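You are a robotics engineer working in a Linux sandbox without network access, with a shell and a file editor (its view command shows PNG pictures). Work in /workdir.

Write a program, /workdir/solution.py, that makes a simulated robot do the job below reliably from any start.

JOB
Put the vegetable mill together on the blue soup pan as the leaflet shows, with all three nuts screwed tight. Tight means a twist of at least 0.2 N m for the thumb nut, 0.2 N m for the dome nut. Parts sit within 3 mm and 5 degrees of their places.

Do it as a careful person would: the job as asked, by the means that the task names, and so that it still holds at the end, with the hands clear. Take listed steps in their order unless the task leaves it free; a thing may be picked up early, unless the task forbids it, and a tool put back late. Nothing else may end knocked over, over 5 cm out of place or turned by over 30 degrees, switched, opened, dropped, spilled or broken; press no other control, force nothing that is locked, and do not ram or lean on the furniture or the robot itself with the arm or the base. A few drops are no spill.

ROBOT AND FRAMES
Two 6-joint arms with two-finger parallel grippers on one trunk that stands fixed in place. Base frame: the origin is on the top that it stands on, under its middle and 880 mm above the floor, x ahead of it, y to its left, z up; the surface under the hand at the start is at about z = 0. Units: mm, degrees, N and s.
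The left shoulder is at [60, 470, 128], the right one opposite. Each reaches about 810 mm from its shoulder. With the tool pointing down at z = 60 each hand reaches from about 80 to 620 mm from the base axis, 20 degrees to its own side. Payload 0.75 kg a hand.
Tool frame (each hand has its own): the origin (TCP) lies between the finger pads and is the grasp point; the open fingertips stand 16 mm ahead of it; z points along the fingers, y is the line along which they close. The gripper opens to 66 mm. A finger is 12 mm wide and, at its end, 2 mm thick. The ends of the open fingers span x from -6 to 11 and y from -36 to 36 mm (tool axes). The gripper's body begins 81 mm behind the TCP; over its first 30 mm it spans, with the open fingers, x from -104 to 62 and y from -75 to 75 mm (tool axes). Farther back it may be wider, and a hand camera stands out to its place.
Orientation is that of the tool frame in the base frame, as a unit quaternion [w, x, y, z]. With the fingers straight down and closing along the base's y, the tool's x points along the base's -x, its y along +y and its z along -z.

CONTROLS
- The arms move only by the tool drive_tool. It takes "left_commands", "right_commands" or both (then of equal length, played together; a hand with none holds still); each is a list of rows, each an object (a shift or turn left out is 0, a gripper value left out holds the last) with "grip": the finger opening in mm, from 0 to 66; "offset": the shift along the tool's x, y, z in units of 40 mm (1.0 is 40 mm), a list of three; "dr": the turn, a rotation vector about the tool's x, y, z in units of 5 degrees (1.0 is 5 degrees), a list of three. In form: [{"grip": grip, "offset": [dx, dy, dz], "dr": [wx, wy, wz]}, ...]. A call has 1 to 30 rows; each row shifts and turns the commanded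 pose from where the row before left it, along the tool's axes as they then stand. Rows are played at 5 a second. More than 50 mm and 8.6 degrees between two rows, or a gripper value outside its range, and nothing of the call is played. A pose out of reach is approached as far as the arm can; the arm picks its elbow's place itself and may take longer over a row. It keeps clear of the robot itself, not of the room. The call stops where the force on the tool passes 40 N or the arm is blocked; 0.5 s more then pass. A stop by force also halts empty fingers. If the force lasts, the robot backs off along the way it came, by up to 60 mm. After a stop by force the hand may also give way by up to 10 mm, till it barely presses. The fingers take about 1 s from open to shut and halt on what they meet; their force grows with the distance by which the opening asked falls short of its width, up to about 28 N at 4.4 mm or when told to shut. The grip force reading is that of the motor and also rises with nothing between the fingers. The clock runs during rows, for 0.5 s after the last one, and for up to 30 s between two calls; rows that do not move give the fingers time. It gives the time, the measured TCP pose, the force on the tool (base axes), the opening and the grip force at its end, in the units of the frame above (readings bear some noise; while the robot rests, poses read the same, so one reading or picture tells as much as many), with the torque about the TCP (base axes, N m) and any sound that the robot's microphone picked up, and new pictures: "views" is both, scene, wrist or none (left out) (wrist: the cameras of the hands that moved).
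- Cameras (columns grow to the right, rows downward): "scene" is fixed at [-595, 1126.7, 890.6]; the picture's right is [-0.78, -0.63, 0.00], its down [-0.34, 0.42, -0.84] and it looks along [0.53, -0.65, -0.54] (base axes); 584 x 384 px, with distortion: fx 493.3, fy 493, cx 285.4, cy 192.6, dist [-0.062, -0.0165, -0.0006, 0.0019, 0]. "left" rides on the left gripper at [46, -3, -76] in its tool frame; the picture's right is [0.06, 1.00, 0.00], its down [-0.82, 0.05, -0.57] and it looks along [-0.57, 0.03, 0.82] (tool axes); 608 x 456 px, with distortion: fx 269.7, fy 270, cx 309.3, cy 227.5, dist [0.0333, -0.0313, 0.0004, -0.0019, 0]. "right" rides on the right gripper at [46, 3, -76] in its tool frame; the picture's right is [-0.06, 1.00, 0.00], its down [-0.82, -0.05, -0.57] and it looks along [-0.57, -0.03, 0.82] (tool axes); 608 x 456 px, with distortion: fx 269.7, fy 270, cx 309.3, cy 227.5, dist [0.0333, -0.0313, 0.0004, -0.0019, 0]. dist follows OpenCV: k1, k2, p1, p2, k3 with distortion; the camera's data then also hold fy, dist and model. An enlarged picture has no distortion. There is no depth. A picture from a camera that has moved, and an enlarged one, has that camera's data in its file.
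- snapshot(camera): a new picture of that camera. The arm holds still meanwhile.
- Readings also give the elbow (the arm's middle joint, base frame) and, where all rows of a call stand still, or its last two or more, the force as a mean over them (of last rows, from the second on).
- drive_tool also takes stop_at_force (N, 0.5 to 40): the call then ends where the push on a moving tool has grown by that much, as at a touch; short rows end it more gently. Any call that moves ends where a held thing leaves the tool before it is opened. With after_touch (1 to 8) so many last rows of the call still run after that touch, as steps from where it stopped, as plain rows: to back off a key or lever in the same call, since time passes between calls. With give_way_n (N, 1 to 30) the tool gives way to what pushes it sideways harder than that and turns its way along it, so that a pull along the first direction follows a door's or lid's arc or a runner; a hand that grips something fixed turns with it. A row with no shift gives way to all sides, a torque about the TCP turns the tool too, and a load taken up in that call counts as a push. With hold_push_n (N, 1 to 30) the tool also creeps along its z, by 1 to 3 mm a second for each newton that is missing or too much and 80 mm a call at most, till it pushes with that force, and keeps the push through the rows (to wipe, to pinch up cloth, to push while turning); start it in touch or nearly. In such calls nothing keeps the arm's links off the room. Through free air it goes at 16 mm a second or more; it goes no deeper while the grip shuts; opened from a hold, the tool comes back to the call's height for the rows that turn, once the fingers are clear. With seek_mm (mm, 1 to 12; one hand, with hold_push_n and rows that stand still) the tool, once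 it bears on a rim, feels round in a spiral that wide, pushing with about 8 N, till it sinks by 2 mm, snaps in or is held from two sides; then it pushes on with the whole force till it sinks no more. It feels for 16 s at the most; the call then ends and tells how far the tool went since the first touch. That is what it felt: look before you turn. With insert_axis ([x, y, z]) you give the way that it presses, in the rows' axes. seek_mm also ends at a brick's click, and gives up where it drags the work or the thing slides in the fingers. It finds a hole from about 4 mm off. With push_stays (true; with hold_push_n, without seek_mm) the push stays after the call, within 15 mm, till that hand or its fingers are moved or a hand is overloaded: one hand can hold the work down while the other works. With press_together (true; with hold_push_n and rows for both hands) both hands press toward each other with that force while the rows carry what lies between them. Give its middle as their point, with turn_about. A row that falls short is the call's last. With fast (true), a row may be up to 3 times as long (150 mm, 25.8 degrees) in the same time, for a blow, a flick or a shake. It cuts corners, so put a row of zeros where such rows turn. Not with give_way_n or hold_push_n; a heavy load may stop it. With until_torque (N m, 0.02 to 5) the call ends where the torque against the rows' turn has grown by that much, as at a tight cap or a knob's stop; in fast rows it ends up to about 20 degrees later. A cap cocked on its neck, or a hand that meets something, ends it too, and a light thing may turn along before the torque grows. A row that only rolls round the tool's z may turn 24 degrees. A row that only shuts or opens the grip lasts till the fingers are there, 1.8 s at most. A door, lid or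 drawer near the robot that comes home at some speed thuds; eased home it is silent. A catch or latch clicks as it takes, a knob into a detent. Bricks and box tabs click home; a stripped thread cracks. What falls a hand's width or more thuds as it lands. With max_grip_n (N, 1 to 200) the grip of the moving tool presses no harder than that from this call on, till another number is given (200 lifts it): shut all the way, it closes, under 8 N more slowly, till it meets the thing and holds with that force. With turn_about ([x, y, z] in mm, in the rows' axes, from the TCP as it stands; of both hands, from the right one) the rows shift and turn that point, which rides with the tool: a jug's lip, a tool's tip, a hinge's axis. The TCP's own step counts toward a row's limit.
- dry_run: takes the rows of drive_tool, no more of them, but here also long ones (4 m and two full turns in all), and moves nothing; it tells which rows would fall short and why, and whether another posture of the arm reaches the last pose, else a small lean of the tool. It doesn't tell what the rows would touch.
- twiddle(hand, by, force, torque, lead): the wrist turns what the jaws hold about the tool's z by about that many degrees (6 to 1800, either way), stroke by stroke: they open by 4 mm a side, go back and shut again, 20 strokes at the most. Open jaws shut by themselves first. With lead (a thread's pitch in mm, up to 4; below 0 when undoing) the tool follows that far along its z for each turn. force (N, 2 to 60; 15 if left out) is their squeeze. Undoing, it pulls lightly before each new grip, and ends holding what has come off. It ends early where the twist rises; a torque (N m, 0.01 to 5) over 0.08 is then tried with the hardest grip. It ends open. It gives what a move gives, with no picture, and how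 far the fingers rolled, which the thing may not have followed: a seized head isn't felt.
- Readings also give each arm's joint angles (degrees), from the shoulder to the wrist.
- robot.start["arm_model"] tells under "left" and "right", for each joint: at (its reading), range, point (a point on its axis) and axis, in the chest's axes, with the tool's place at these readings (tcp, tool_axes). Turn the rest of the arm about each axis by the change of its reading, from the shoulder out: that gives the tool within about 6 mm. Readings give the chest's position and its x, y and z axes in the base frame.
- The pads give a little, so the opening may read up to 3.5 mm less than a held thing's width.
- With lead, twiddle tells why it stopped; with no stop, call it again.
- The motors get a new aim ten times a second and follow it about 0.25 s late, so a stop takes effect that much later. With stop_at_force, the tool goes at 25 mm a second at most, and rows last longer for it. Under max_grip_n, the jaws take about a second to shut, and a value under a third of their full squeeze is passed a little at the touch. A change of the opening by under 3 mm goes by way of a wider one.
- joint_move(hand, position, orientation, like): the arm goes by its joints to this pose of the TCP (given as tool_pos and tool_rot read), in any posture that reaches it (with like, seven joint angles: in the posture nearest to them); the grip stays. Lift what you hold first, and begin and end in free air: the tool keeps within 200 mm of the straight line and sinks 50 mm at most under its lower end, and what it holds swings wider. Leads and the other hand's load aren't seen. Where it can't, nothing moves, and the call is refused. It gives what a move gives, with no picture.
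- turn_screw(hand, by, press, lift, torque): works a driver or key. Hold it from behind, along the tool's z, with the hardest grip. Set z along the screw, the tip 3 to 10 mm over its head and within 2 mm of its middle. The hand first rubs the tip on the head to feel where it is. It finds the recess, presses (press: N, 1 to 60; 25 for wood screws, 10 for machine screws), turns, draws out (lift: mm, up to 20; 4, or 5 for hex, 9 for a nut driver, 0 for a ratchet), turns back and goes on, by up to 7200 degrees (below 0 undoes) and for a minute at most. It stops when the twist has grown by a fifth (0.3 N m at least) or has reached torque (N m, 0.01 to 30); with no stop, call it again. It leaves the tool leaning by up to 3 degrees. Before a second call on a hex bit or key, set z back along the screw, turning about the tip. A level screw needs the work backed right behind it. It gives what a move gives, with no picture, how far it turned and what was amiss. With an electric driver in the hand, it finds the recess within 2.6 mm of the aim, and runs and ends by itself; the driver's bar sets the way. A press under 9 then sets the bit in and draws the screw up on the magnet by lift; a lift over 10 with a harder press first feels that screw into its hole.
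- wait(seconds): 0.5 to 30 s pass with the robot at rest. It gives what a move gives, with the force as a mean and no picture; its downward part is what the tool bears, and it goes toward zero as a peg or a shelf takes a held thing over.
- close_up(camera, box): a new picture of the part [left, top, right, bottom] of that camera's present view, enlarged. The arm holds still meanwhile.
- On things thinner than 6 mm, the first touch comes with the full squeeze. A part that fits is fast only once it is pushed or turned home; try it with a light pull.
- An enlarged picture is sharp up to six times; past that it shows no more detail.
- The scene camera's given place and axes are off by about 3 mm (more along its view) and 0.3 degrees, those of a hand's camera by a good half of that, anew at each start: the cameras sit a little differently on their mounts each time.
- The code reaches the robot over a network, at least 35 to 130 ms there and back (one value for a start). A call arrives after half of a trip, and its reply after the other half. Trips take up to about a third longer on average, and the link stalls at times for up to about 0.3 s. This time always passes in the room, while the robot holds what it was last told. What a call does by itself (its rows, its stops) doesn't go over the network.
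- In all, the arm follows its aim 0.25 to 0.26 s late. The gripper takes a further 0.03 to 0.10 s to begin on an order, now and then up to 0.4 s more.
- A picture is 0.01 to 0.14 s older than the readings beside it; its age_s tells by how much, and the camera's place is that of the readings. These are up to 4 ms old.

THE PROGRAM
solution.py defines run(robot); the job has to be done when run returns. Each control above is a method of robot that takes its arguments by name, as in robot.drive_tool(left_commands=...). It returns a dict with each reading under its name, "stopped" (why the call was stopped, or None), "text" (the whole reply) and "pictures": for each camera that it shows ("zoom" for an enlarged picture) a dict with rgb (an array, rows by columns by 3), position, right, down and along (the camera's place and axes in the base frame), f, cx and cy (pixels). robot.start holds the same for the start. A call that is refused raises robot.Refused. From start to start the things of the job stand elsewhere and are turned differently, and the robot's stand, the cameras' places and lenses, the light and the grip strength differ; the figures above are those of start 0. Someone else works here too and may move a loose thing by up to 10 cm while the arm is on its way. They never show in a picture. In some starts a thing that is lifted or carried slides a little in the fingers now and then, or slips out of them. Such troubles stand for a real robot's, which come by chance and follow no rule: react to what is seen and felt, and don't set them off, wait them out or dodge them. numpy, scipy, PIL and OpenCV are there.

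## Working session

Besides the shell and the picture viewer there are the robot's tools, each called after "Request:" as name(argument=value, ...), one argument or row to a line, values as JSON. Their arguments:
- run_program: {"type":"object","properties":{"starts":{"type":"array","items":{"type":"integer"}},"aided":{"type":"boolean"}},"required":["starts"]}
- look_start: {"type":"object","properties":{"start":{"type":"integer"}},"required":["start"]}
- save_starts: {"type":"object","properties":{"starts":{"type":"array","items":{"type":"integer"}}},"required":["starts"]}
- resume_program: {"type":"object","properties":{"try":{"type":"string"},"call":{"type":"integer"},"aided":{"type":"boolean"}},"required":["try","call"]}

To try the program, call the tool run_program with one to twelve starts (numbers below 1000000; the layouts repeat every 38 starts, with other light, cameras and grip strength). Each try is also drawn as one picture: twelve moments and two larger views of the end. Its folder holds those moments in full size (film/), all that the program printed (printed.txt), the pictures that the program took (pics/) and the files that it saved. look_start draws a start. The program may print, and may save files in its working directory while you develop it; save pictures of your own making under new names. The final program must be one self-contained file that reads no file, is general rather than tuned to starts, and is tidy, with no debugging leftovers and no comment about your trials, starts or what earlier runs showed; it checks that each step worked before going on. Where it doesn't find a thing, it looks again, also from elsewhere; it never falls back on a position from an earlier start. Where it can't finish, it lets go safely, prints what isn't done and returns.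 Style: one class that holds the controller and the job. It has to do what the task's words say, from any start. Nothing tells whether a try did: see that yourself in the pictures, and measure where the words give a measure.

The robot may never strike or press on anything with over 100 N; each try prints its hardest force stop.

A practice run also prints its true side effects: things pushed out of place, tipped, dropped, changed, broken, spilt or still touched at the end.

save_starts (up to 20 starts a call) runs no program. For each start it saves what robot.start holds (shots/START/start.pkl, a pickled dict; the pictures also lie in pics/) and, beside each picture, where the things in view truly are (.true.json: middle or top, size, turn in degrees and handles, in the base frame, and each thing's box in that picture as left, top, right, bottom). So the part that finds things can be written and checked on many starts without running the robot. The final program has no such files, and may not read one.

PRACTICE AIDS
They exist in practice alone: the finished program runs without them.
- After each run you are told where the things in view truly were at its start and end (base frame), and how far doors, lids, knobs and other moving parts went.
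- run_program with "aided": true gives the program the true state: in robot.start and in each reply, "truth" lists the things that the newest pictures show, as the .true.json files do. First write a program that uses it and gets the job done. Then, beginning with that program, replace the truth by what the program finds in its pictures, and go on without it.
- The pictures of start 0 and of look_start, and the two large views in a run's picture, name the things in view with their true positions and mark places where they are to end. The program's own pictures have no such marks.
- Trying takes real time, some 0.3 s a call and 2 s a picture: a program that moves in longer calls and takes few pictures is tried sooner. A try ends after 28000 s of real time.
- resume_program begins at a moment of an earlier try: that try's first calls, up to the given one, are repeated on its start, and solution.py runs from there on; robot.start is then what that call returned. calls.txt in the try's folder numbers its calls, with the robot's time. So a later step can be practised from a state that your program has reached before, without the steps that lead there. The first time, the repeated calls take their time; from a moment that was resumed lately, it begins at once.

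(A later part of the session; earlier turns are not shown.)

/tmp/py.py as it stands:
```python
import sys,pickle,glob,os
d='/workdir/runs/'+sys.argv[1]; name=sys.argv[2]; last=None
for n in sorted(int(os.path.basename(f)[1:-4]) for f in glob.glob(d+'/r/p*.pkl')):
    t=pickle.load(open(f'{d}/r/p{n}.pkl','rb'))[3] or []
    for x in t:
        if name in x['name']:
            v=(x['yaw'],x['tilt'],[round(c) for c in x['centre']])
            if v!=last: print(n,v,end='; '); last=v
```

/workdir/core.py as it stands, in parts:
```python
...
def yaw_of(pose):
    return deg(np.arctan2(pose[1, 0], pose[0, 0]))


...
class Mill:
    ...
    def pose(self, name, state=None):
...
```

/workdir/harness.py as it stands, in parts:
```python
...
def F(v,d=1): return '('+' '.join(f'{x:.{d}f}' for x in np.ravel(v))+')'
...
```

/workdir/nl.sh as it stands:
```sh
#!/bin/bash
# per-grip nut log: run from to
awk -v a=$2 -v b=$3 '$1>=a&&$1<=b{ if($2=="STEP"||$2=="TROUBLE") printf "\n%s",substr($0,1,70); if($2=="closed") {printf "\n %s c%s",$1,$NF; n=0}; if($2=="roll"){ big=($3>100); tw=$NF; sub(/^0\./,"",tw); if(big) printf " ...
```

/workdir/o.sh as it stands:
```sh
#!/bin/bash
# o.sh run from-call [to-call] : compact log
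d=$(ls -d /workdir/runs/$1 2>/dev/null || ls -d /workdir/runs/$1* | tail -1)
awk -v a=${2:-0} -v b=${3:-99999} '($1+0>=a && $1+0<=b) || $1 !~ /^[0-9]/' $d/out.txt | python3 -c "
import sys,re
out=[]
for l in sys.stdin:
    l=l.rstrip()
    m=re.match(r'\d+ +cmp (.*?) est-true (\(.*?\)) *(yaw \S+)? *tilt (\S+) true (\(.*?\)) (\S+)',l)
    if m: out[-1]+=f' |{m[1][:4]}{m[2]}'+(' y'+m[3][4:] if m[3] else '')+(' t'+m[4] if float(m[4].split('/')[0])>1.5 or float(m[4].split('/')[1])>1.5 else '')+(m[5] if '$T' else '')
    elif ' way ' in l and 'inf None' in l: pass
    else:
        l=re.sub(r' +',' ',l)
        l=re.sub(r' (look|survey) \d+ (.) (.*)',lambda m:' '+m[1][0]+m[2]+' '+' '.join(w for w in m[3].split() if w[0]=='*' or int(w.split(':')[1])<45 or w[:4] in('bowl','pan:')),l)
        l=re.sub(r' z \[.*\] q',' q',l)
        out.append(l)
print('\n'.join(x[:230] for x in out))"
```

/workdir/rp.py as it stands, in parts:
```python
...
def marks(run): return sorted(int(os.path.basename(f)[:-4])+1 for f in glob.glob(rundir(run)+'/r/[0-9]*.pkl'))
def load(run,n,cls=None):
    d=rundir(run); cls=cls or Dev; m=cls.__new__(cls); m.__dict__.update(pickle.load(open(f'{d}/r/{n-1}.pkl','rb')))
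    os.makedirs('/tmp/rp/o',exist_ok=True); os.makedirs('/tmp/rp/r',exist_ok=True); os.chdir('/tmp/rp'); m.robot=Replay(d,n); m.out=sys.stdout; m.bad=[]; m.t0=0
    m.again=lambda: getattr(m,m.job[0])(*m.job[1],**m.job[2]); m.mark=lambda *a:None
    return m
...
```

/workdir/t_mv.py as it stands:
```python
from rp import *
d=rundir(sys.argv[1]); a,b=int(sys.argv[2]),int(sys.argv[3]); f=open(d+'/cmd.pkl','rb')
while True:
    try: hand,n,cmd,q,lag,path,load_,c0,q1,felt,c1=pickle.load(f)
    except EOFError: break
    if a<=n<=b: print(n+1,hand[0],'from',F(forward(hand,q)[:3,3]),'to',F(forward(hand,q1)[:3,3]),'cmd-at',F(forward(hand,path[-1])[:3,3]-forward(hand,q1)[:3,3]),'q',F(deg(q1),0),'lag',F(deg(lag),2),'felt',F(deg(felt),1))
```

View /workdir/v/s1.png

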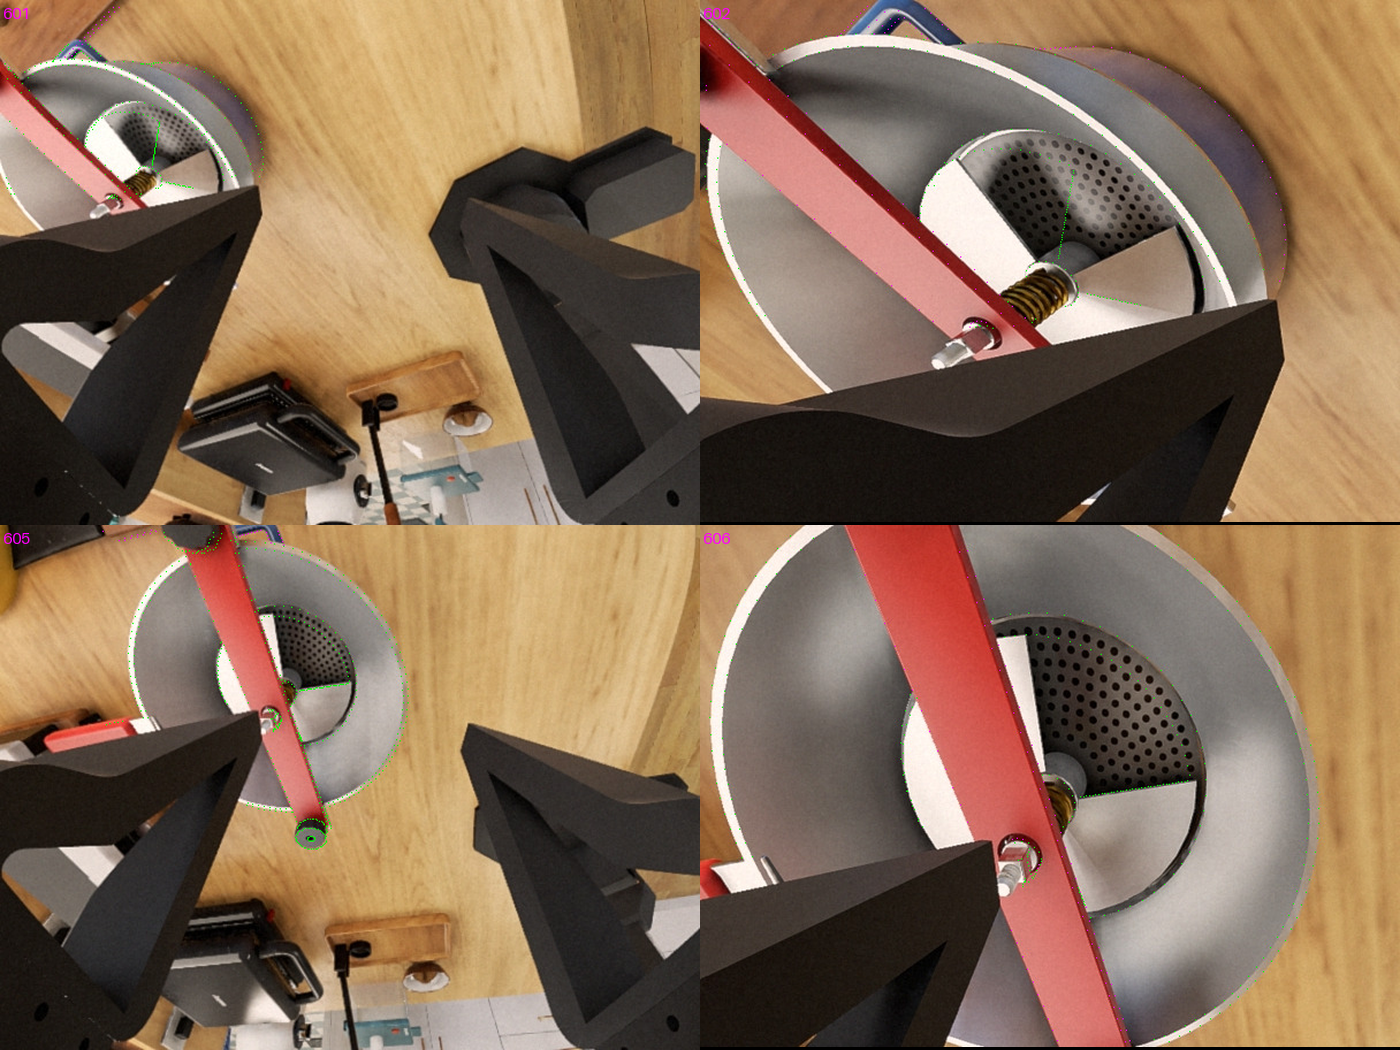

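```bash
cd /workdir; python3 rp.py 047_start61 601 v 2>&1 | cut -c1-170; sed -n '/^def fit_outline/,/^def /p' src/c_vision.py
```

```text
      fit bowl 0.90 sd (1.7 1.5 1.2 0.2 0.2 0.3) moved (-0.9 -0.2 -0.4 0.0 -0.1 -0.0)
      fit pan 0.70 sd (1.1 1.0 0.7 0.1 0.1 0.3) moved (0.5 0.2 0.1 0.0 0.0 0.2)
      fit paddle 0.51 sd (0.8 0.8 0.7 0.7 0.7 20.0) moved (0.6 -0.1 0.4 1.1 0.2 -49.9)
      fit paddle 0.54 sd (2.1 2.2 0.7 2.1 2.1 20.2) moved (1.3 0.6 0.1 2.4 -1.2 -50.0)
      fit paddle 0.55 sd (6.1 6.1 1.1 6.0 6.0 21.9) moved (0.9 1.6 0.3 4.1 1.0 -49.1)
      fit bar 0.87 sd (0.6 0.6 0.6 0.2 0.1 0.2) moved (-0.0 -0.2 0.0 0.0 -0.0 -0.1)
      fit board 0.00 sd (1.0 0.7 0.9 0.1 0.1 0.1) moved (0.0 0.0 0.0 0.0 0.0 0.0)
      fit bowl 1.02 sd (0.7 0.6 0.6 0.1 0.1 0.2) moved (0.2 -0.4 -0.3 -0.0 -0.1 0.0)
      fit paddle 0.49 sd (0.6 0.6 0.5 0.3 0.4 0.4) moved (0.1 0.2 0.0 0.4 0.0 -0.3)
      fit paddle 0.60 sd (2.1 2.1 0.6 2.0 2.0 3.0) moved (-0.2 0.5 0.1 2.3 0.7 0.2)
      fit paddle 0.62 sd (6.0 6.0 1.1 5.8 5.8 9.0) moved (-0.2 0.7 0.0 2.3 0.4 0.1)
602   look 601 l *bowl:90 pan:70 *padd:51 bar:87 boar:0
602   look 602 l *bowl:102 *padd:60
602      cmp bowl est-true (2.7 15.1 0.2) yaw 1 tilt 0.1/0 true (358 172 73) 90.0
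602      cmp paddle est-true (2.5 14.0 -0.5) yaw -48 tilt 3.4/0 true (358 172 81) -100.0
[]
def fit_outline(view, pose, covariance, outline, rng):
    """Lay a thing's outline on the picture's edges, from its expected pose in the camera's axes.

    The search runs over steps in units of the prior: at random first, then by weighted least squares. It gives
    the share of the outline that lies on edges, and what the picture tells of the pose in information form."""
    values, vectors = np.linalg.eigh(covariance)
    unit = vectors * np.sqrt(np.maximum(values, 1e-12))

    def sampled(guess, most):
        there = pose @ step(unit @ guess)
        samples = outline(there)
        samples = samples[rng.permutation(len(samples))[:most]]
        if len(samples) < 10:
            return None
        points, spots = samples[:, :3], pixels(view, carry(there, samples[:, :3]))
        flow = np.stack([(pixels(view, carry(there, points + .05 * axis)) - spots) / .05 for axis in np.eye(3)], -1)
        normals = np.einsum('nij,nj->ni', flow, samples[:, 3:])[:, ::-1] * [1, -1]
        normals /= norm(normals, axis=1, keepdims=True) + 1e-9
        turn, half = step(unit @ guess)[:3, :3], step(unit @ guess / 2)[:3, :3]
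        flow = np.concatenate([flow @ turn.T, np.cross(points[:, None], flow) @ half.T], 2) @ unit
        return SimpleNamespace(spots=spots, normals=normals, across=np.einsum('ni,nij->nj', normals, flow),
                               slack=np.hypot(.6, .2 * view.focal[0] / carry(there, points)[:, 2]), guess=guess)

    def scatter(count, size):
        return rng.normal(size=(count, 6)) @ np.linalg.cholesky(inv(4 * np.eye(6) + 4 * motion / size ** 2)).T

    def climb(guesses, score, sizes):
        for size in sizes:
            best = guesses[np.argsort(.01 * (guesses ** 2).sum(1) - score(guesses, size))[:30]]
            guesses = np.vstack([best, best[rng.integers(0, 30, 450)] + scatter(450, 1.3 * size)])
        return guesses[0]

    def on_field(guesses, size):
        spots = np.rint(s.spots + (guesses @ s.across.T)[..., None] * s.normals).astype(int).clip(0, view.size - 1)
        doubled = np.c_[s.normals[:, 0] ** 2 - s.normals[:, 1] ** 2, 2 * s.normals.prod(1)]
        return (edge_field(view, size)[spots[..., 1], spots[..., 0]] * doubled).sum(2).mean(1) * 2 * size

    def on_edges(guesses, size):
        grid = np.arange(-reach - 3, reach + 3.1, .25)
        table = (strengths[..., None] * np.exp(-((offsets[..., None] - grid) / size) ** 2 / 2)).max(1)
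        cells = np.rint(((guesses - s.guess) @ s.across.T - grid[0]) * 4).astype(int).clip(0, len(grid) - 1)
        return table[np.arange(len(table)), cells].mean(1)

    if not (s := sampled(np.zeros(6), 220)):
        return None
    motion = 2 * s.across.T @ s.across / len(s.spots)
    width = np.sqrt(np.trace(motion))
    guesses = np.vstack([s.guess, 1.2 * rng.normal(size=(int(np.clip(200 * width, 1200, 5000)), 6))])
    if width > 4:
        sizes = [size for size in (8, 6, 6, 4, 4, 3, 3, 2, 2) if size < max(width / 1.5, 2.1)]
        if not (s := sampled(climb(guesses, on_field, sizes), 220)):
            return None
        guesses = np.vstack([s.guess, s.guess + scatter(1200, 6)])
    reach = int(np.clip(2.5 * width, 4, 9) + s.slack.mean())
    offsets, strengths = edges_across(view, s.spots, s.normals, reach)
    if not (s := sampled(climb(guesses, on_edges, s.slack.mean() * np.array([2, 1.6, 1.3, 1, 1, 1])), 1000)):
        return None
    offsets, strengths = edges_across(view, s.spots, s.normals, int(3 * s.slack.mean() + 2), 4)
    guess = change = s.guess * 0
    for _ in range(8):
        guess = guess + 1.3 * change
        misses = offsets - (s.across @ guess)[:, None]
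        hits = strengths * np.exp(-(misses / s.slack[:, None]) ** 2 / 2)
        weights = hits / (hits.sum(1, keepdims=True) + .15) / s.slack[:, None] ** 2 * min(2, 6 / np.sqrt(len(hits)))
        information, pull = (s.across.T * weights.sum(1)) @ s.across, s.across.T @ (weights * misses).sum(1)
        change = np.linalg.solve(information + np.eye(6), pull - s.guess - guess)
    guess, back = s.guess + guess, inv(unit)
    return SimpleNamespace(information=back.T @ information @ back, vector=back.T @ (pull + information @ guess),
                           quality=hits.max(1).mean(), count=len(hits), surprise=norm(guess), width=width)


def colour_maps(view, mask):
```

```bash
cd /workdir; cat > /tmp/y.py <<'E'
import sys; sys.path.insert(0,'/workdir')
from rp import *
run=sys.argv[1]; name=sys.argv[2]; last=None
for n in marks(run):
    if int(sys.argv[3])<=n<=int(sys.argv[4]):
        m=load(run,n)
        if name in m.things:
            P=m.pose(name); v=(round(yaw_of(P)),round(deg(np.arccos(min(1,P[2,2])))))
            if v!=last: print(n,v,F(deg(np.sqrt(np.diag(m.covariance)[m.slots[name]][3:]))),end='; '); last=v
E
python3 /tmp/y.py 047_start61 paddle 150 606
```

```text
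152 (-100, 0) (0.7 0.7 4.0); 247 (-99, 0) (0.7 0.7 4.3); 344 (-99, 1) (0.1 0.2 1.4); 378 (-99, 0) (0.1 0.2 1.4); 421 (-100, 0) (0.1 0.2 1.4); 444 (-101, 0) (0.1 0.2 1.4); 468 (-102, 0) (0.1 0.2 1.4); 507 (-103, 0) (0.1 0.2 1.4); 518 (-102, 0) (0.1 0.2 1.4); 548 (-101, 0) (0.1 0.2 1.4); 563 (-100, 0) (0.1 0.2 1.4); 571 (-101, 0) (0.1 0.2 1.4); 578 (-100, 0) (0.1 0.2 1.4); 595 (-99, 0) (0.1 0.2 1.4); 605 (-148, 3) (0.4 0.4 1.4); 
```

```bash
cd /workdir; ./o.sh 047_start75 327 480 | cut -c1-200 | grep -v " way " | head -120; python3 /tmp/py.py 047_start75 thumb | tr ';' '\n' | awk '$1>330 && $1<482' | grep -v "'x'" | tr '\n' ';' | cut -c1-100
```

```text
327 ll bowl:83 *bar:79 |bar(1.0 8.8 0.1) y0
327 seated bar True (-0.9 -0.8 -0.2 -0.2 -0.2 -0.0)
327 STEP fasten nut 1 try 0 clock 371 cpu 50
328 route l (180 400 326) q (-34 -37 103 2 113 -31) 0.0s
329 route r (145 -265 67) q (46 -31 159 39 38 -75) 0.0s
331 lr pan:68 bowl:65 *nut1:81 |nut (1.3 3.2 0.2)
333 lr pan:80 *nut1:82 bowl:90 boar:0 |nut (1.5 3.2 0.2)
335 lr pan:58 *nut1:83 bowl:83 |nut (1.6 3.0 0.3)
340 settle 4 (-0.3 -0.6 -1.6 -0.4 0.1 0.3)
341 closed nut 1 25.0
343 lr *nut1:88 |nut (0.9 2.9 1.0)
343 INHAND nut 1 (0.3 -0.3 3.2 0.3 -0.3 0.1)
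343 route r (350 42 216) q (59 26 60 3 65 -4) 0.0s
345 lr *bowl:73 *nut1:73 pan:0 |nut (1.8 6.4 1.2) |bowl(1.4 6.5 0.2) y0
347 settle 2 (-0.2 -0.5 -0.9 -0.3 0.1 -0.0)
349 lr *bowl:79 pan:68 *nut1:72
349 lr *nut1:87 *bowl:94 |nut (2.1 5.9 1.1) |bowl(1.5 6.0 0.2) y0
356 settle 7 (-0.9 1.1 4.6 0.1 -0.1 0.3)
362 SINK (-0.5 -0.7 2.2 0.0 -0.0 -0.1) 8.1/3 5.2/-0 4.7/4 4.6/7 3.5/11
363 lr bowl:81 pan:69 *nut1:63 |nut (2.6 6.3 1.2) t3.9/5
367 lr bowl:76 pan:71 *nut1:77 |nut (2.3 5.5 0.3)
367 seated nut 1 True (-0.2 0.5 5.9 0.3 0.1 -5.2)
368 route r (180 -400 326) q (28 -38 104 1 115 28) 0.0s
369 route l (351 44 232) q (-57 41 26 1 112 -159) 0.0s
371 ll bowl:75 pan:81 *nut1:84 |nut (1.6 5.5 0.4)
373 ll bowl:77 pan:78 *nut1:87 |nut (1.6 5.8 0.3)
375 ll bowl:76 pan:77 *nut1:88 |nut (1.5 5.9 0.3)
380 settle 4 (-1.0 0.1 1.2 -0.0 -0.1 -0.2)
381 closed nut 1 24.6
382 roll 319 q 159 rel-100/z167/y91 Fz3 op24.2 twist 0.02
383 TEXT left joints allow a turn about the tool's z of: [10.0, -330.0] | head pan, tilt: [18.4, 61.3] | heard: thud
386 ll *bowl:75 pan:79 *nut1:46 |nut (-62.0 149.5 144.5) t3.0/180 |bowl(-0.4 5.4 0.2) y1
386 TROUBLE the nut 1 has left its thread @ ['fasten', 'screw']
388 STEP fasten nut 1 try 1 clock 444 cpu 53
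388 seated nut 1 False (0.3 -5.2 -1.8 -0.8 2.9 -6.6)
389 route l (337 42 225) q (-62 27 52 11 91 126) 0.0s
392 ll bowl:87 *nut1:30 |nut (-62.1 149.4 144.5) t3.1/180
392 TROUBLE the nut 1 is not where it was @ ['fasten', 'install', 'pick', 'pick', 'reach', 'expect']
392 STEP fasten nut 1 try 2 clock 456 cpu 55
393 route l (181 52 259) q (-74 13 67 -1 94 -150) 0.0s
397 sl pan:79 bowl:94 nut1:44
397 sl nut1:27
398 route l (370 484 279) q (4 -19 100 -3 83 -159) 0.0s
401 sl pan:69 bowl:78 nut1:0
401 sl nut1:24
402 route l (180 400 326) q (-33 -37 103 2 113 -31) 0.0s
403 route r (268 -141 288) q (51 5 73 12 102 94) 0.0s
406 sr pan:70 bowl:92
406 sr nut1:0
407 route r (122 -71 262) q (72 16 64 18 112 55) 0.0s
410 sr pan:70 bowl:67
410 sr nut1:16
411 route r (180 -400 326) q (28 -38 104 1 115 27) 0.0s
412 route l (140 337 248) q (-42 -37 119 -14 101 -70) 0.0s
415 sl nut1:0
415 sl nut1:26
416 route l (180 400 326) q (-33 -37 103 2 113 -31) 0.0s
417 route r (388 -204 304) q (41 2 75 -6 87 -157) 0.0s
420 sr pan:61 bowl:76 *nut1:100
420 sr *nut1:0 |nut (0.8 3.7 -0.4) t0.1/180
421 route r (411 -136 76) q (33 19 100 35 49 -77) 0.0s
423 lr bowl:65 pan:55 *nut1:62 |nut (0.7 4.1 -2.0) t0.2/180
425 lr bowl:72 pan:65 *nut1:61 |nut (0.8 4.7 -2.6) t0.6/180
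427 lr pan:71 bowl:81 *nut1:58 |nut (0.8 5.1 -2.8) t0.7/180
428 settle 0 (-0.0 0.3 0.2 -0.1 -0.0 0.1)
429 closed nut 1 25.0
431 lr bowl:76 pan:72 *nut1:58 |nut (2.1 6.2 -4.4) t0.7/180
431 INHAND nut 1 (0.1 -1.3 -0.6 -0.9 0.3 -0.5)
431 route r (346 41 220) q (59 24 63 2 63 -4) 0.0s
433 lr *bowl:75 *nut1:52 |nut (1.2 7.2 -5.1) t0.4/179 |bowl(-0.7 5.2 0.4) y1
434 settle 1 (1.3 -0.8 -0.2 -0.0 0.1 -0.3)
436 lr *bowl:74 *nut1:55 pan:63
436 lr *nut1:63 *bowl:93 |nut (0.9 6.5 -4.1) t0.5/180 |bowl(-0.7 5.1 0.4) y1
439 settle 3 (-0.0 0.6 0.4 0.1 -0.0 0.1)
443 SINK (1.0 0.3 -2.1 0.1 -0.1 -0.3) 3.2/3 1.7/3 -0.8/4 -2.1/3
444 lr bowl:85 pan:69 *nut1:57 |nut (0.7 6.1 -4.8) t0.3/180
448 lr bowl:73 pan:74 *nut1:70 |nut (0.8 5.2 -3.6) t1.3/180
448 seated nut 1 False (0.1 -0.2 -4.2 1.2 -0.8 4.0)
449 route r (180 -400 326) q (28 -38 104 1 115 27) 0.0s
450 route l (346 59 223) q (-54 20 65 -5 81 33) 0.0s
452 ll bowl:95 *nut1:74 |nut (0.7 4.7 -4.0) t0.9/180
454 ll bowl:91 *nut1:73 |nut (0.6 5.1 -4.4) t0.7/180
456 ll bowl:98 *nut1:70 bar:0 |nut (0.5 5.0 -4.4) t0.7/180
459 settle 2 (-0.3 -0.2 0.9 0.0 0.2 0.0)
460 closed nut 1 25.1
462 ll bowl:96 *nut1:72 |nut (1.2 5.1 -5.0) t0.8/179
462 INHAND nut 1 (-0.2 0.2 -4.1 -0.2 0.8 -0.3)
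462 route l (347 47 223) q (-56 21 63 -3 80 20) 0.0s
464 ll *bowl:93 *nut1:74 |nut (0.1 5.4 -3.7) t0.3/179 |bowl(-0.6 4.6 0.5) y1
465 settle 1 (1.8 -0.5 -1.0 0.4 0.1 0.2)
467 ll *bowl:100 *nut1:71
467 ll *nut1:70 *bowl:100 |nut (0.1 4.2 -3.9) t0.3/179 |bowl(-0.6 4.6 0.5) y1
469 settle 2 (-0.2 0.4 1.0 0.0 -0.1 0.1)
474 SINK (0.8 -0.2 0.3 -0.2 -0.3 -0.2) 3.0/4 1.1/4 0.7/2 0.2/12
475 ll bowl:104 *nut1:69 |nut (1.2 5.0 -4.3) t0.5/180
479 ll bowl:103 *nut1:25 |nut (11.9 -28.6 7.8)
479 TROUBLE the nut 1 is not where it was @ ['fasten', 'install', 'place', 'expect']
479 STEP fasten nut 1 try 3 clock 568 cpu 69
480 route l (121 89 292) q (-81 9 66 -1 106 -55) 0.0s
 bowl (1.8 0.7 0.2 -0.0 -0.0 -1.0)
 disc (-0.6 -0.1 -0.1 0.2 -0.1 0.5)
 paddle (0.7 0.6 -0.8 0.0 -0.0 -0.7)
 spring (1.0 0.1 0.1 -0.2 0.1 -0.8)
 bar (-0.4 -0.9 -0.3 -0.6 0.0 -0.0)
 331 (-13.0, 0, [141, -238, 8]); 331 (-76.0, 0, [423, -243, 17]); 333 (-13.0, 0, [141, -238, 8]); 33
```

```bash
cd /workdir; python3 t_mv.py 047_start75 368 388; cat > /tmp/tr.py <<'E'
import sys,pickle,glob,os
d='/workdir/runs/'+sys.argv[1]; name=sys.argv[2]; a,b=map(int,sys.argv[3:5])
for n in range(a,b+1):
    f=f'{d}/r/p{n}.pkl'
    if os.path.exists(f):
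        for x in pickle.load(open(f,'rb'))[3] or []:
            if name in x['name']: print(n,x['yaw'],x['tilt'],x['centre'],x['foot_top_z'],end=' | ')
        print()
E
python3 /tmp/tr.py 047_start75 thumb 360 392; sed -n '378,388p' runs/047_start75/calls.txt | cut -c1-300; ls runs/047_start75
```

```text
369 r from (344.0 10.2 215.8) to (170.7 -405.7 326.2) cmd-at (-1.2 -1.0 -1.8) q (27 -40 104 2 114 26) lag (-0.03 -0.82 0.27 -0.16 0.11 0.15) felt (-0.1 -0.4 0.4 -0.1 0.2 0.1)
370 l from (181.9 400.6 332.6) to (335.7 23.5 226.5) cmd-at (-0.7 -1.6 -5.4) q (-59 43 23 2 113 -160) lag (-0.04 -0.57 -0.03 -0.04 -0.08 -0.14) felt (-0.1 0.7 0.1 0.0 -0.1 -0.0)
372 l from (336.8 24.7 226.8) to (345.6 35.7 200.4) cmd-at (-0.5 3.8 11.7) q (-57 36 42 2 101 -159) lag (-0.15 1.00 -0.51 -0.16 -0.28 -0.15) felt (0.1 -1.0 0.2 -0.1 -0.2 0.1)
374 l from (346.8 36.9 200.5) to (348.6 36.7 190.8) cmd-at (-0.4 2.7 12.1) q (-57 34 46 1 98 -159) lag (-0.03 -1.00 0.52 -0.16 -0.28 -0.10) felt (-0.0 -1.0 0.1 -0.0 -0.3 0.1)
376 l from (349.4 37.8 190.8) to (348.5 35.5 186.1) cmd-at (-2.0 1.4 10.3) q (-57 34 47 1 97 -159) lag (0.07 -1.00 0.52 -0.16 -0.28 0.05) felt (0.0 -1.0 0.2 0.0 -0.2 -0.1)
377 l from (348.5 35.5 186.1) to (347.5 36.5 182.2) cmd-at (-1.2 0.7 -2.8) q (-57 34 48 2 96 -159) lag (-0.14 -0.82 0.52 0.16 -0.28 -0.15) felt (-0.1 0.5 -0.0 -0.2 0.2 0.1)
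378 l from (347.5 36.5 182.2) to (349.7 35.5 189.8) cmd-at (-0.4 -0.8 -3.4) q (-57 35 46 1 97 -159) lag (-0.07 1.00 0.52 0.08 0.28 -0.15) felt (0.1 0.8 -0.3 -0.1 0.3 -0.1)
379 l from (349.7 35.5 189.8) to (349.3 36.0 179.4) cmd-at (-3.2 1.0 13.3) q (-57 35 48 1 96 -159) lag (-0.09 1.00 -0.52 0.07 0.28 -0.15) felt (0.0 -1.0 0.1 0.0 -0.3 -0.1)
380 l from (349.3 36.0 179.4) to (347.0 35.6 185.5) cmd-at (-1.9 0.3 17.1) q (-57 34 48 1 97 -159) lag (-0.15 -1.00 0.52 0.16 -0.28 -0.06) felt (0.0 -1.0 -0.4 0.1 0.3 -0.1)
384 l from (347.0 34.4 192.9) to (347.0 34.7 188.6) cmd-at (-1.9 1.1 12.1) q (-57 34 47 1 96 160) lag (0.04 -0.81 0.52 0.06 -0.20 -0.15) felt (-0.1 -1.0 0.2 -0.1 -0.3 0.1)
388 l from (347.0 34.7 190.1) to (347.1 35.2 238.5) cmd-at (-1.4 -0.8 -3.2) q (-57 38 31 2 108 -160) lag (0.05 -0.71 0.31 -0.06 -0.02 0.15) felt (0.0 0.8 -0.1 0.0 0.2 0.1)
363 -47.0 5 [349.0, 39.0, 173.0] [163.0, 182.0] | 363 -76.0 0 [423.0, -243.0, 17.0] [9.0, 25.0] | 
367 -49.0 0 [349.0, 39.0, 169.0] [161.0, 177.0] | 367 -76.0 0 [423.0, -243.0, 17.0] [9.0, 25.0] | 
371 -49.0 0 [349.0, 39.0, 169.0] [161.0, 177.0] | 371 -76.0 0 [423.0, -243.0, 17.0] [9.0, 25.0] | 
373 -49.0 0 [349.0, 39.0, 169.0] [161.0, 177.0] | 373 -76.0 0 [423.0, -243.0, 17.0] [9.0, 25.0] | 
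375 -49.0 0 [349.0, 39.0, 169.0] [161.0, 177.0] | 375 -76.0 0 [423.0, -243.0, 17.0] [9.0, 25.0] | 
386 58.0 180 [411.0, -110.0, 17.0] [9.0, 25.0] | 386 -76.0 0 [423.0, -243.0, 17.0] [9.0, 25.0] | 
392 58.0 180 [411.0, -110.0, 17.0] [9.0, 25.0] | 392 -76.0 0 [423.0, -243.0, 17.0] [9.0, 25.0] | 
378 427.2 s drive_tool
379 428.0 s drive_tool
380 428.7 s drive_tool
381 430.1 s drive_tool
382 436.2 s drive_tool
383 437.4 s drive_tool
384 438.1 s drive_tool
385 441.7 s drive_tool
386 441.7 s snapshot
387 443.0 s drive_tool
388 444.4 s drive_tool
calls.txt
ck
cmd.pkl
film
film.png
o
out.txt
pics
printed.txt
r
solution.py
```

```bash
cd /workdir; grep -l "thud\|left the\|slipped" runs/04[3-7]*/out.txt | while read f; do echo $f $(grep "thud\|left the\|slipped" $f | awk '{print $1}' | tr '\n' ' '); done; ls runs | awk -F_ '{print $1}' | uniq -c | tail -12 | tr '\n' ' '; echo; for r in 46 51 64; do ./nl.sh 047_start$r 0 2000 | awk '/fasten|TROUBLE/{p=1} p' | grep -v "install\|centre\|leave" | cut -c1-250; done | head -150
```

```text
runs/046_start57/out.txt 75 75
runs/047_start75/out.txt 383
      1 036       1 037       4 038       1 039       1 040       2 041       1 042       1 043       1 044       1 045       8 046      12 047 
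271 STEP fasten nut 1 try 0 clock 318 cpu 53
 281 c24.8
 309 c24.9 [ q160 rel68/z160/y87 Fz6 07]
 318 c25.3 [ q160 rel106/z160/y87 Fz1 03]
 326 c25.8 [ q160 rel141/z159/y88 Fz1 08]
 334 c25.8 [ q160 rel176/z158/y89 Fz-2 01]
 341 c25.2 [ q160 rel-156/z156/y90 Fz4 03]
 349 c24.9 [ q160 rel-115/z156/y91 Fz0 08]
 357 c25.3 [S q64 rel22/z155/y94 Fz1 -0.13]
 365 c24.4 rel21/z155/y94 Fz-0 21:13 18:17 14:25 11:29 8:31 5:40 1:39
379 STEP fasten nut 2 try 0 clock 482 cpu 58
 394 c24.8
 430 c25.3 [ q159 rel73/z161/y92 Fz1 06]
 438 c25.8 [ q159 rel112/z161/y89 Fz-1 04]
 445 c25.8 [ q159 rel148/z158/y88 Fz4 03]
 453 c24.9 [ q160 rel-179/z159/y84 Fz0 04]
 462 c24.8 [ q160 rel-137/z157/y83 Fz0 03]
 470 c25.2 [ q160 rel-98/z157/y82 Fz-4 01]
 477 c25.8 [S q71 rel30/z155/y82 Fz-3 -0.16]
 485 c25.9 rel26/z155/y82 Fz0 26:18 23:20 20:21 16:23 13:26 12:27 12:24 12:13 12:03 12:13 12:30 9:29 6:38
505 STEP fit_crank try 0 clock 666 cpu 64
 524 c19.7
552 STEP fasten dome try 0 clock 714 cpu 67
 564 c23.9
 605 c25.1
 651 c24.4 [ q159 rel-2/z174/y-126/o0 Fz20 02]
 663 c23.8 [ q159 rel40/z173/y-126/o0 Fz7 06]
 674 c24.4 [ q159 rel86/z173/y-127/o1 Fz9 04]
 686 c24.4 [ q159 rel132/z172/y-128/o1 Fz12 05]
 696 c24.1 [ q159 rel177/z171/y-127/o0 Fz14 09]
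 709 c24.2 [ q159 rel-134/z170/y-132/o3 Fz13 04]
 721 c23.9 [S q128 rel-61/z169/y-129/o6 Fz2 -0.02]
727 TROUBLE the dome does not go down @ ['fasten', 'screw']
732 STEP fasten dome try 1 clock 978 cpu 83
 756 c25.1
 799 c24.9 rel-61/z169/y-134/o6 Fz11 -61:14 -64:16 -68:14 -71:16 -75:20 -79:17 -83:22 -86:20 -90:20 -94:20 -98:21 -102:23 -105:24 -108:26 -111:28 -112:29 -112:26 -112:14 -112:07 -112:08 -113:27 -116:26 -120:28 -123:29
 832 c23.2 rel-124/z169/y-135/o6 Fz6 -124:18 -124:28 -128:34 -130:34 -130:-0.00
 847 c23.7 rel-130/z169/y-133/o7 Fz5 -130:09 -130:25 -132:32 -135:31 -137:-0.04
861 STEP align_crank try 0 clock 1142 cpu 93
 874 c24.4 [ q-31 rel-136/z169/y97/o6 Fz7 07] rel-137/z169/y97/o6 Fz-5 -137:01
 891 c23.7 rel-137/z169/y90/o6 Fz4 -137:07 [ q-42 rel-136/z169/y89/o7 Fz-1 -0.02]
 908 c24.6 rel-137/z169/y88/o6 Fz5 -137:08 [ q-41 rel-136/z169/y87/o6 Fz-4 -0.01]
 936 c25.1
 972 c25.1
283 STEP fasten nut 1 try 0 clock 358 cpu 56
 294 c24.8
 322 c25.9 [ q160 rel-128/z160/y91 Fz3 08]
 329 c25.9 [ q160 rel-90/z159/y91 Fz6 08]
 336 c25.3 [ q160 rel-54/z158/y91 Fz4 07]
 345 c24.2 [ q160 rel-18/z157/y93 Fz-0 07]
 352 c24.6 [ q160 rel24/z156/y92 Fz5 05]
 359 c25.2 [ q160 rel64/z156/y92 Fz1 03]
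364 TROUBLE the nut 1 does not go down @ ['fasten', 'screw']
366 STEP fasten nut 1 try 1 clock 502 cpu 61
 388 c25.0
 417 c25.5 [S q86 rel-175/z155/y95 Fz0 -0.18]
 424 c25.9 rel-178/z155/y95 Fz1 -178:22 179:23 175:29 174:27 173:27 173:21 172:19 172:-0.02 172:11 172:35 170:41
442 STEP fasten nut 2 try 0 clock 608 cpu 70
 451 c24.8
 478 c24.3 [ q159 rel86/z160/y93 Fz7 02]
 486 c24.6 [ q160 rel127/z159/y94 Fz14 05]
 494 c25.1 [ q160 rel171/z159/y94 Fz0 04]
 503 c25.1 [ q160 rel-148/z160/y94 Fz-1 04]
 511 c25.6 [ q160 rel-109/z157/y94 Fz0 03]
 519 c25.9 [ q160 rel-71/z156/y94 Fz0 08]
 526 c25.7 [S q85 rel42/z155/y93 Fz-3 -0.15]
 536 c24.6 rel41/z155/y93 Fz1 41:16 38:16 34:23 32:24 29:25 26:33 23:35 19:36
551 STEP fit_crank try 0 clock 780 cpu 75
 571 c19.7
597 STEP fasten dome try 0 clock 831 cpu 79
 608 c23.5
633 TROUBLE the crank has moved @ ['fasten', 'hold_crank', 'reach']
633 STEP fasten dome try 1 clock 888 cpu 90
 644 c24.8 [ q-13 rel61/z175/y-122/o1 Fz10 -0.00] rel61/z175/y-122/o0 Fz-2 61:00
 660 c24.3 [ q158 rel102/z174/y-124/o0 Fz17 -0.00]
 678 c23.5 [ q158 rel143/z173/y-128/o0 Fz10 03]
 698 c23.3 [ q158 rel-73/z172/y130/o0 Fz2 -0.00]
 719 c23.4 [ q63 rel65/z172/y128/o1 Fz8 02]
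 735 c23.4 [ q61 rel-154/z171/y127/o0 Fz9 04]
 754 c23.2 [ q59 rel-11/z171/y122/o0 Fz9 04]
 770 c23.5 [ q54 rel132/z170/y120/o-1 Fz14 06]
 786 c24.2 [ q51 rel-82/z170/y119/o-2 Fz14 04]
 802 c24.8 [ q49 rel-148/z169/y-27/o-3 Fz16 16]
 820 c24.4 rel-148/z169/y-90/o-3 Fz6 -148:03 -147:-0.01
 839 c24.6 rel-147/z169/y-100/o-2 Fz3 -147:06 [ q-20 rel-147/z169/y-100/o-2 Fz0 02]
846 TROUBLE the crank does not turn @ ['fasten', 'hold_crank', 'spin']
846 STEP fasten dome try 2 clock 1233 cpu 125
 868 c23.6 [S q-119 rel169/z169/y-101/o-3 Fz2 -0.03]
 878 c23.8 rel169/z169/y-105/o-3 Fz1 169:08 169:12 167:16 164:21 160:17 156:17 152:17 149:21 145:19 141:20 138:26 134:23 131:23 127:21 123:25 119:24 118:30 115:29 113:44
 907 c23.5 rel113/z169/y-102/o-1 Fz10 113:11 113:15 113:23 110:28 108:24 104:26 101:30 97:26 95:32 90:31 88:32 84:34
930 STEP align_crank try 0 clock 1338 cpu 133
 942 c24.2 [ q157 rel83/z169/y-61/o-2 Fz8 07]
 960 c23.6 rel84/z169/y-81/o-1 Fz3 84:06 [ q-41 rel84/z169/y-81/o-2 Fz-2 -0.01]
 979 c24.5 rel84/z169/y-87/o-2 Fz11 84:09 [ q-33 rel84/z169/y-88/o-1 Fz-3 02]
 1009 c25.0
364 STEP fasten nut 1 try 0 clock 424 cpu 57
 375 c25.7
 411 c25.7 [ q159 rel-170/z160/y87 Fz7 02]
 420 c25.7 [ q160 rel-132/z162/y88 Fz-8 04]
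 430 c25.4 [ q159 rel-101/z162/y88 Fz-2 07]
 439 c23.9 [ q160 rel-61/z157/y89 Fz5 03]
 448 c24.2 [ q160 rel-17/z157/y89 Fz-0 07]
 457 c25.1 [ q160 rel28/z157/y89 Fz-1 00]
 466 c24.8 [S q87 rel147/z155/y88 Fz0 -0.11]
 474 c25.7 rel145/z155/y87 Fz-0 145:14 141:20 137:22 134:27 132:29 131:26 131:19 131:16 130:08 131:-0.04 130:20 128:35 126:33
494 STEP fasten nut 2 try 0 clock 614 cpu 62
 511 c24.8
 539 c25.4 [ q160 rel110/z160/y84 Fz1 04]
 547 c24.2 [ q160 rel147/z159/y86 Fz-0 03]
 554 c24.5 [ q160 rel-171/z158/y86 Fz-0 05]
 562 c24.8 [ q159 rel-127/z158/y87 Fz1 04]
 571 c24.8 [ q160 rel-81/z157/y87 Fz-0 04]
576 TROUBLE the nut 2 does not go down @ ['fasten', 'screw']
578 STEP fasten nut 2 try 1 clock 739 cpu 67
 603 c24.8
 640 c23.9 [ q159 rel-39/z156/y90 Fz-0 03]
 647 c24.8 [S q96 rel69/z155/y90 Fz-2 -0.13]
 655 c25.4 rel66/z155/y90 Fz3 66:19 62:19 58:25 54:30 51:38 49:40
668 STEP fit_crank try 0 clock 867 cpu 74
 692 c19.8
 724 c19.8
749 STEP fasten dome try 0 clock 956 cpu 83
 759 c23.2
 802 c24.2 [ q159 rel51/z174/y-104/o-1 Fz18 02]
 817 c23.9 [ q159 rel97/z173/y-105/o-1 Fz18 03]
 829 c23.9 [ q160 rel150/z173/y-113/o3 Fz7 02]
836 TROUBLE the dome does not go down @ ['fasten', 'screw']
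840 STEP fasten dome try 1 clock 1082 cpu 91
 864 c25.1
 912 c23.2 [ q159 rel-168/z172/y-110/o1 Fz24 00]
 922 c23.9 [ q160 rel-121/z171/y-112/o3 Fz21 02]
 934 c23.2 [ q160 rel-77/z170/y-111/o0 Fz13 02]
 946 c23.9 [S q158 rel-27/z169/y-115/o5 Fz-0 -0.02]
 955 c23.6 rel-27/z169/y-115/o4 Fz17 -27:-0.01 -27:09 -31:13 -34:14 -37:15 -41:22 -44:10 -48:17 -52:18 -56:24 -59:23 -63:16 -66:21 -70:22 -73:23 -77:24 -81:29 -84:26 -87:29 -90:28 -95:28 -98:29 -103:30
984 TROUBLE the dome does not go down @ ['fasten', 'screw']
989 STEP fasten dome try 2 clock 1290 cpu 103
 1019 c24.8
 1069 c23.6 rel-103/z169/y-122/o5 Fz11 -103:16 -105:24 -108:32 -112:30 -112:00
1083 STEP align_crank try 0 clock 1416 cpu 114
 1095 c23.6 [ q-17 rel-111/z169/y98/o5 Fz-1 02]
 1115 c24.5 rel-112/z169/y89/o5 Fz10 -112:08 -112:00
 1131 c24.8 rel-111/z169/y86/o5 Fz9 -111:06 [ q-52 rel-112/z169/y86/o5 Fz0 -0.02]
```

```bash
cd /workdir; ./o.sh 047_start51 551 700 | cut -c1-200 | grep -v " way \|settle" | head -70; python3 /tmp/y.py 047_start51 paddle 555 700
```

```text
551 STEP fit_crank try 0 clock 780 cpu 75
552 route l (304 154 238) q (-45 -1 91 -16 78 -127) 0.0s
555 ll *bowl:93 *padd:84 pan:83
555 ll *bowl:96 *padd:81 |bowl(-0.3 3.2 0.3) y0 |padd(0.0 2.7 -0.2) y-0
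556 route l (334 184 290) q (-44 6 71 -6 99 -126) 0.0s
559 ll *bowl:82 *padd:86 pan:74
559 ll *bowl:95 *padd:85 |bowl(-0.2 3.2 0.3) y0 |padd(-0.0 2.8 -0.2) y-0
560 route l (161 70 69) q (-76 17 99 -1 64 13) 0.0s
562 ll *cran:76 |cran(1.5 1.2 -0.1) y1
564 ll *cran:80 |cran(1.5 1.1 -0.1) y1
566 ll *cran:78 |cran(1.5 1.1 -0.1) y1
571 closed crank 19.7
573 ll *cran:80 |cran(0.0 0.4 -0.3) y0
573 INHAND crank (-1.3 0.2 0.4 -0.1 0.6 -0.6)
573 route l (345 283 228) q (-33 -4 94 -1 89 -96) 0.1s
576 ll bowl:93 *cran:77 *padd:93 |cran(0.7 3.9 -0.7) y-0 |padd(0.0 2.8 -0.2) y-0
579 ll bowl:95 *cran:85 *padd:93
579 ll *cran:86 *padd:93 |cran(0.4 3.2 1.3) y0 t2.3/0 |padd(-0.0 2.8 -0.2) y-0
592 SINK (0.3 -0.5 -0.0 -0.2 -0.3 -0.5) 16.4/2 14.3/2 12.1/3 9.9/3 7.8/3 4.8/3 1.9/3 0.7/5 0.3/11
593 ll bowl:90 *cran:83 |cran(0.6 3.9 0.3) y0
597 ll bowl:90 *cran:80 |cran(1.7 4.4 7.7) y1 t4.1/6
597 seated crank True (0.0 -0.1 0.4 1.5 3.6 -0.3)
597 STEP fasten dome try 0 clock 831 cpu 79
598 route l (193 245 71) q (-72 -8 133 18 59 72) 0.2s
601 ll *dome:61 |dome(-0.2 2.0 -0.0)
603 ll *dome:70 |dome(-0.2 1.9 -0.2)
605 ll *dome:72 |dome(-0.3 1.9 -0.2)
608 closed dome 23.5
610 ll *dome:69 |dome(-0.5 1.1 -0.7)
610 INHAND dome (0.0 -0.2 -0.3 -0.6 0.6 0.0)
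610 route l (357 298 232) q (-30 7 82 -1 106 -3) 0.1s
613 ll bowl:90 *dome:70 *padd:90 |dome(1.3 2.8 -0.1) |padd(0.8 2.5 -0.2) y1
616 ll bowl:93 *dome:74 *padd:92
616 ll *dome:78 *padd:93 |dome(0.8 1.9 -0.0) |padd(1.0 2.4 -0.2) y1
623 SINK (0.4 0.2 -0.9 -0.2 -0.6 0.1) 5.5/3 1.2/2 -0.7/2 -1.0/10
624 ll bowl:91 *dome:75 |dome(0.7 2.2 0.1)
628 ll bowl:86 *dome:63 |dome(1.1 1.5 -0.0)
628 seated dome True (-0.5 -0.2 5.7 2.0 0.3 -1.1)
629 route l (180 400 326) q (-32 -37 103 -0 114 -33) 0.0s
630 route r (293 198 202) q (77 40 66 -101 25 -80) 0.0s
633 lr *cran:62 padd:35 bowl:40 nut1:40 dome:40 bar:0 nut2:27 pan:25 |cran(-2.1 2.7 8.1) y-3 t5.0/6
633 TROUBLE the crank has moved @ ['fasten', 'hold_crank', 'reach']
633 STEP fasten dome try 1 clock 888 cpu 90
634 route r (180 -400 326) q (32 -38 104 -2 116 27) 0.1s
636 route l (350 298 246) q (-31 -4 92 -0 92 -162) 0.0s
638 ll bowl:85 cran:17 *dome:72 bar:42 boar:0 |dome(0.1 1.9 0.8)
640 ll bowl:83 padd:40 cran:18 *dome:72 bar:41 |dome(0.2 2.3 0.5)
642 ll bowl:81 padd:38 *dome:72 bar:34 cran:28 |dome(0.3 2.5 0.2)
644 closed dome 24.8
646 roll 149 q -13 rel61/z175/y-122/o1 Fz10 op24.8 twist -0.00
650 roll -18 q -30 rel61/z175/y-122/o0 Fz-2 op37.8 twist 0.00
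651 ll *cran:75 bowl:89 nut2:27 |cran(4.2 5.1 9.3) y-1 t5.7/6
652 route l (356 298 246) q (-30 -3 90 -0 93 -162) 0.0s
654 ll bowl:93 *dome:69 |dome(0.6 3.3 1.0)
656 ll bowl:98 *dome:71 |dome(0.4 3.4 0.6)
658 ll bowl:99 *dome:70 boar:0 |dome(0.4 3.5 0.5)
660 closed dome 24.3
663 roll 320 q 158 rel102/z174/y-124/o0 Fz17 op24.3 twist -0.00
668 ll *cran:79 bowl:92 |cran(3.2 4.8 9.6) y0 t7.0/7
669 route l (355 297 246) q (-31 -3 91 -0 93 -162) 0.0s
671 ll bowl:93 *dome:65 |dome(0.6 2.5 1.0)
673 ll bowl:99 *dome:64 |dome(0.6 2.7 0.9)
675 ll bowl:99 *dome:65 |dome(0.6 2.8 0.7)
678 closed dome 23.5
681 roll 320 q 158 rel143/z173/y-128/o0 Fz10 op23.2 twist 0.03
686 ll *cran:78 bowl:91 |cran(3.1 4.3 9.6) y0 t7.0/6
687 route l (355 297 245) q (-31 -3 91 -0 92 -162) 0.0s
689 ll bowl:97 *dome:66 |dome(0.3 2.6 0.8)
691 ll bowl:94 *dome:64 |dome(0.3 2.7 0.8)
693 ll bowl:99 *dome:68 |dome(0.2 2.8 0.7)
558 (-119, 0) (0.2 0.2 1.4); 597 (-119, 1) (0.7 0.8 4.3); 601 (-119, 0) (0.2 0.2 1.5); 628 (-119, 1) (0.7 0.8 4.2); 633 (-120, 1) (0.3 0.3 1.4); 638 (57, 1) (0.5 0.5 1.8); 651 (-92, 1) (1.0 1.0 6.6); 654 (-122, 1) (0.3 0.4 1.4); 656 (-122, 0) (0.3 0.3 1.4); 668 (-82, 0) (0.9 0.9 6.6); 671 (-123, 1) (0.3 0.3 1.4); 673 (-123, 0) (0.3 0.3 1.4); 675 (-124, 0) (0.3 0.3 1.4); 686 (-84, 0) (0.9 0.9 6.6); 689 (-127, 1) (0.3 0.3 1.4); 693 (-128, 1) (0.3 0.3 1.4); 
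```

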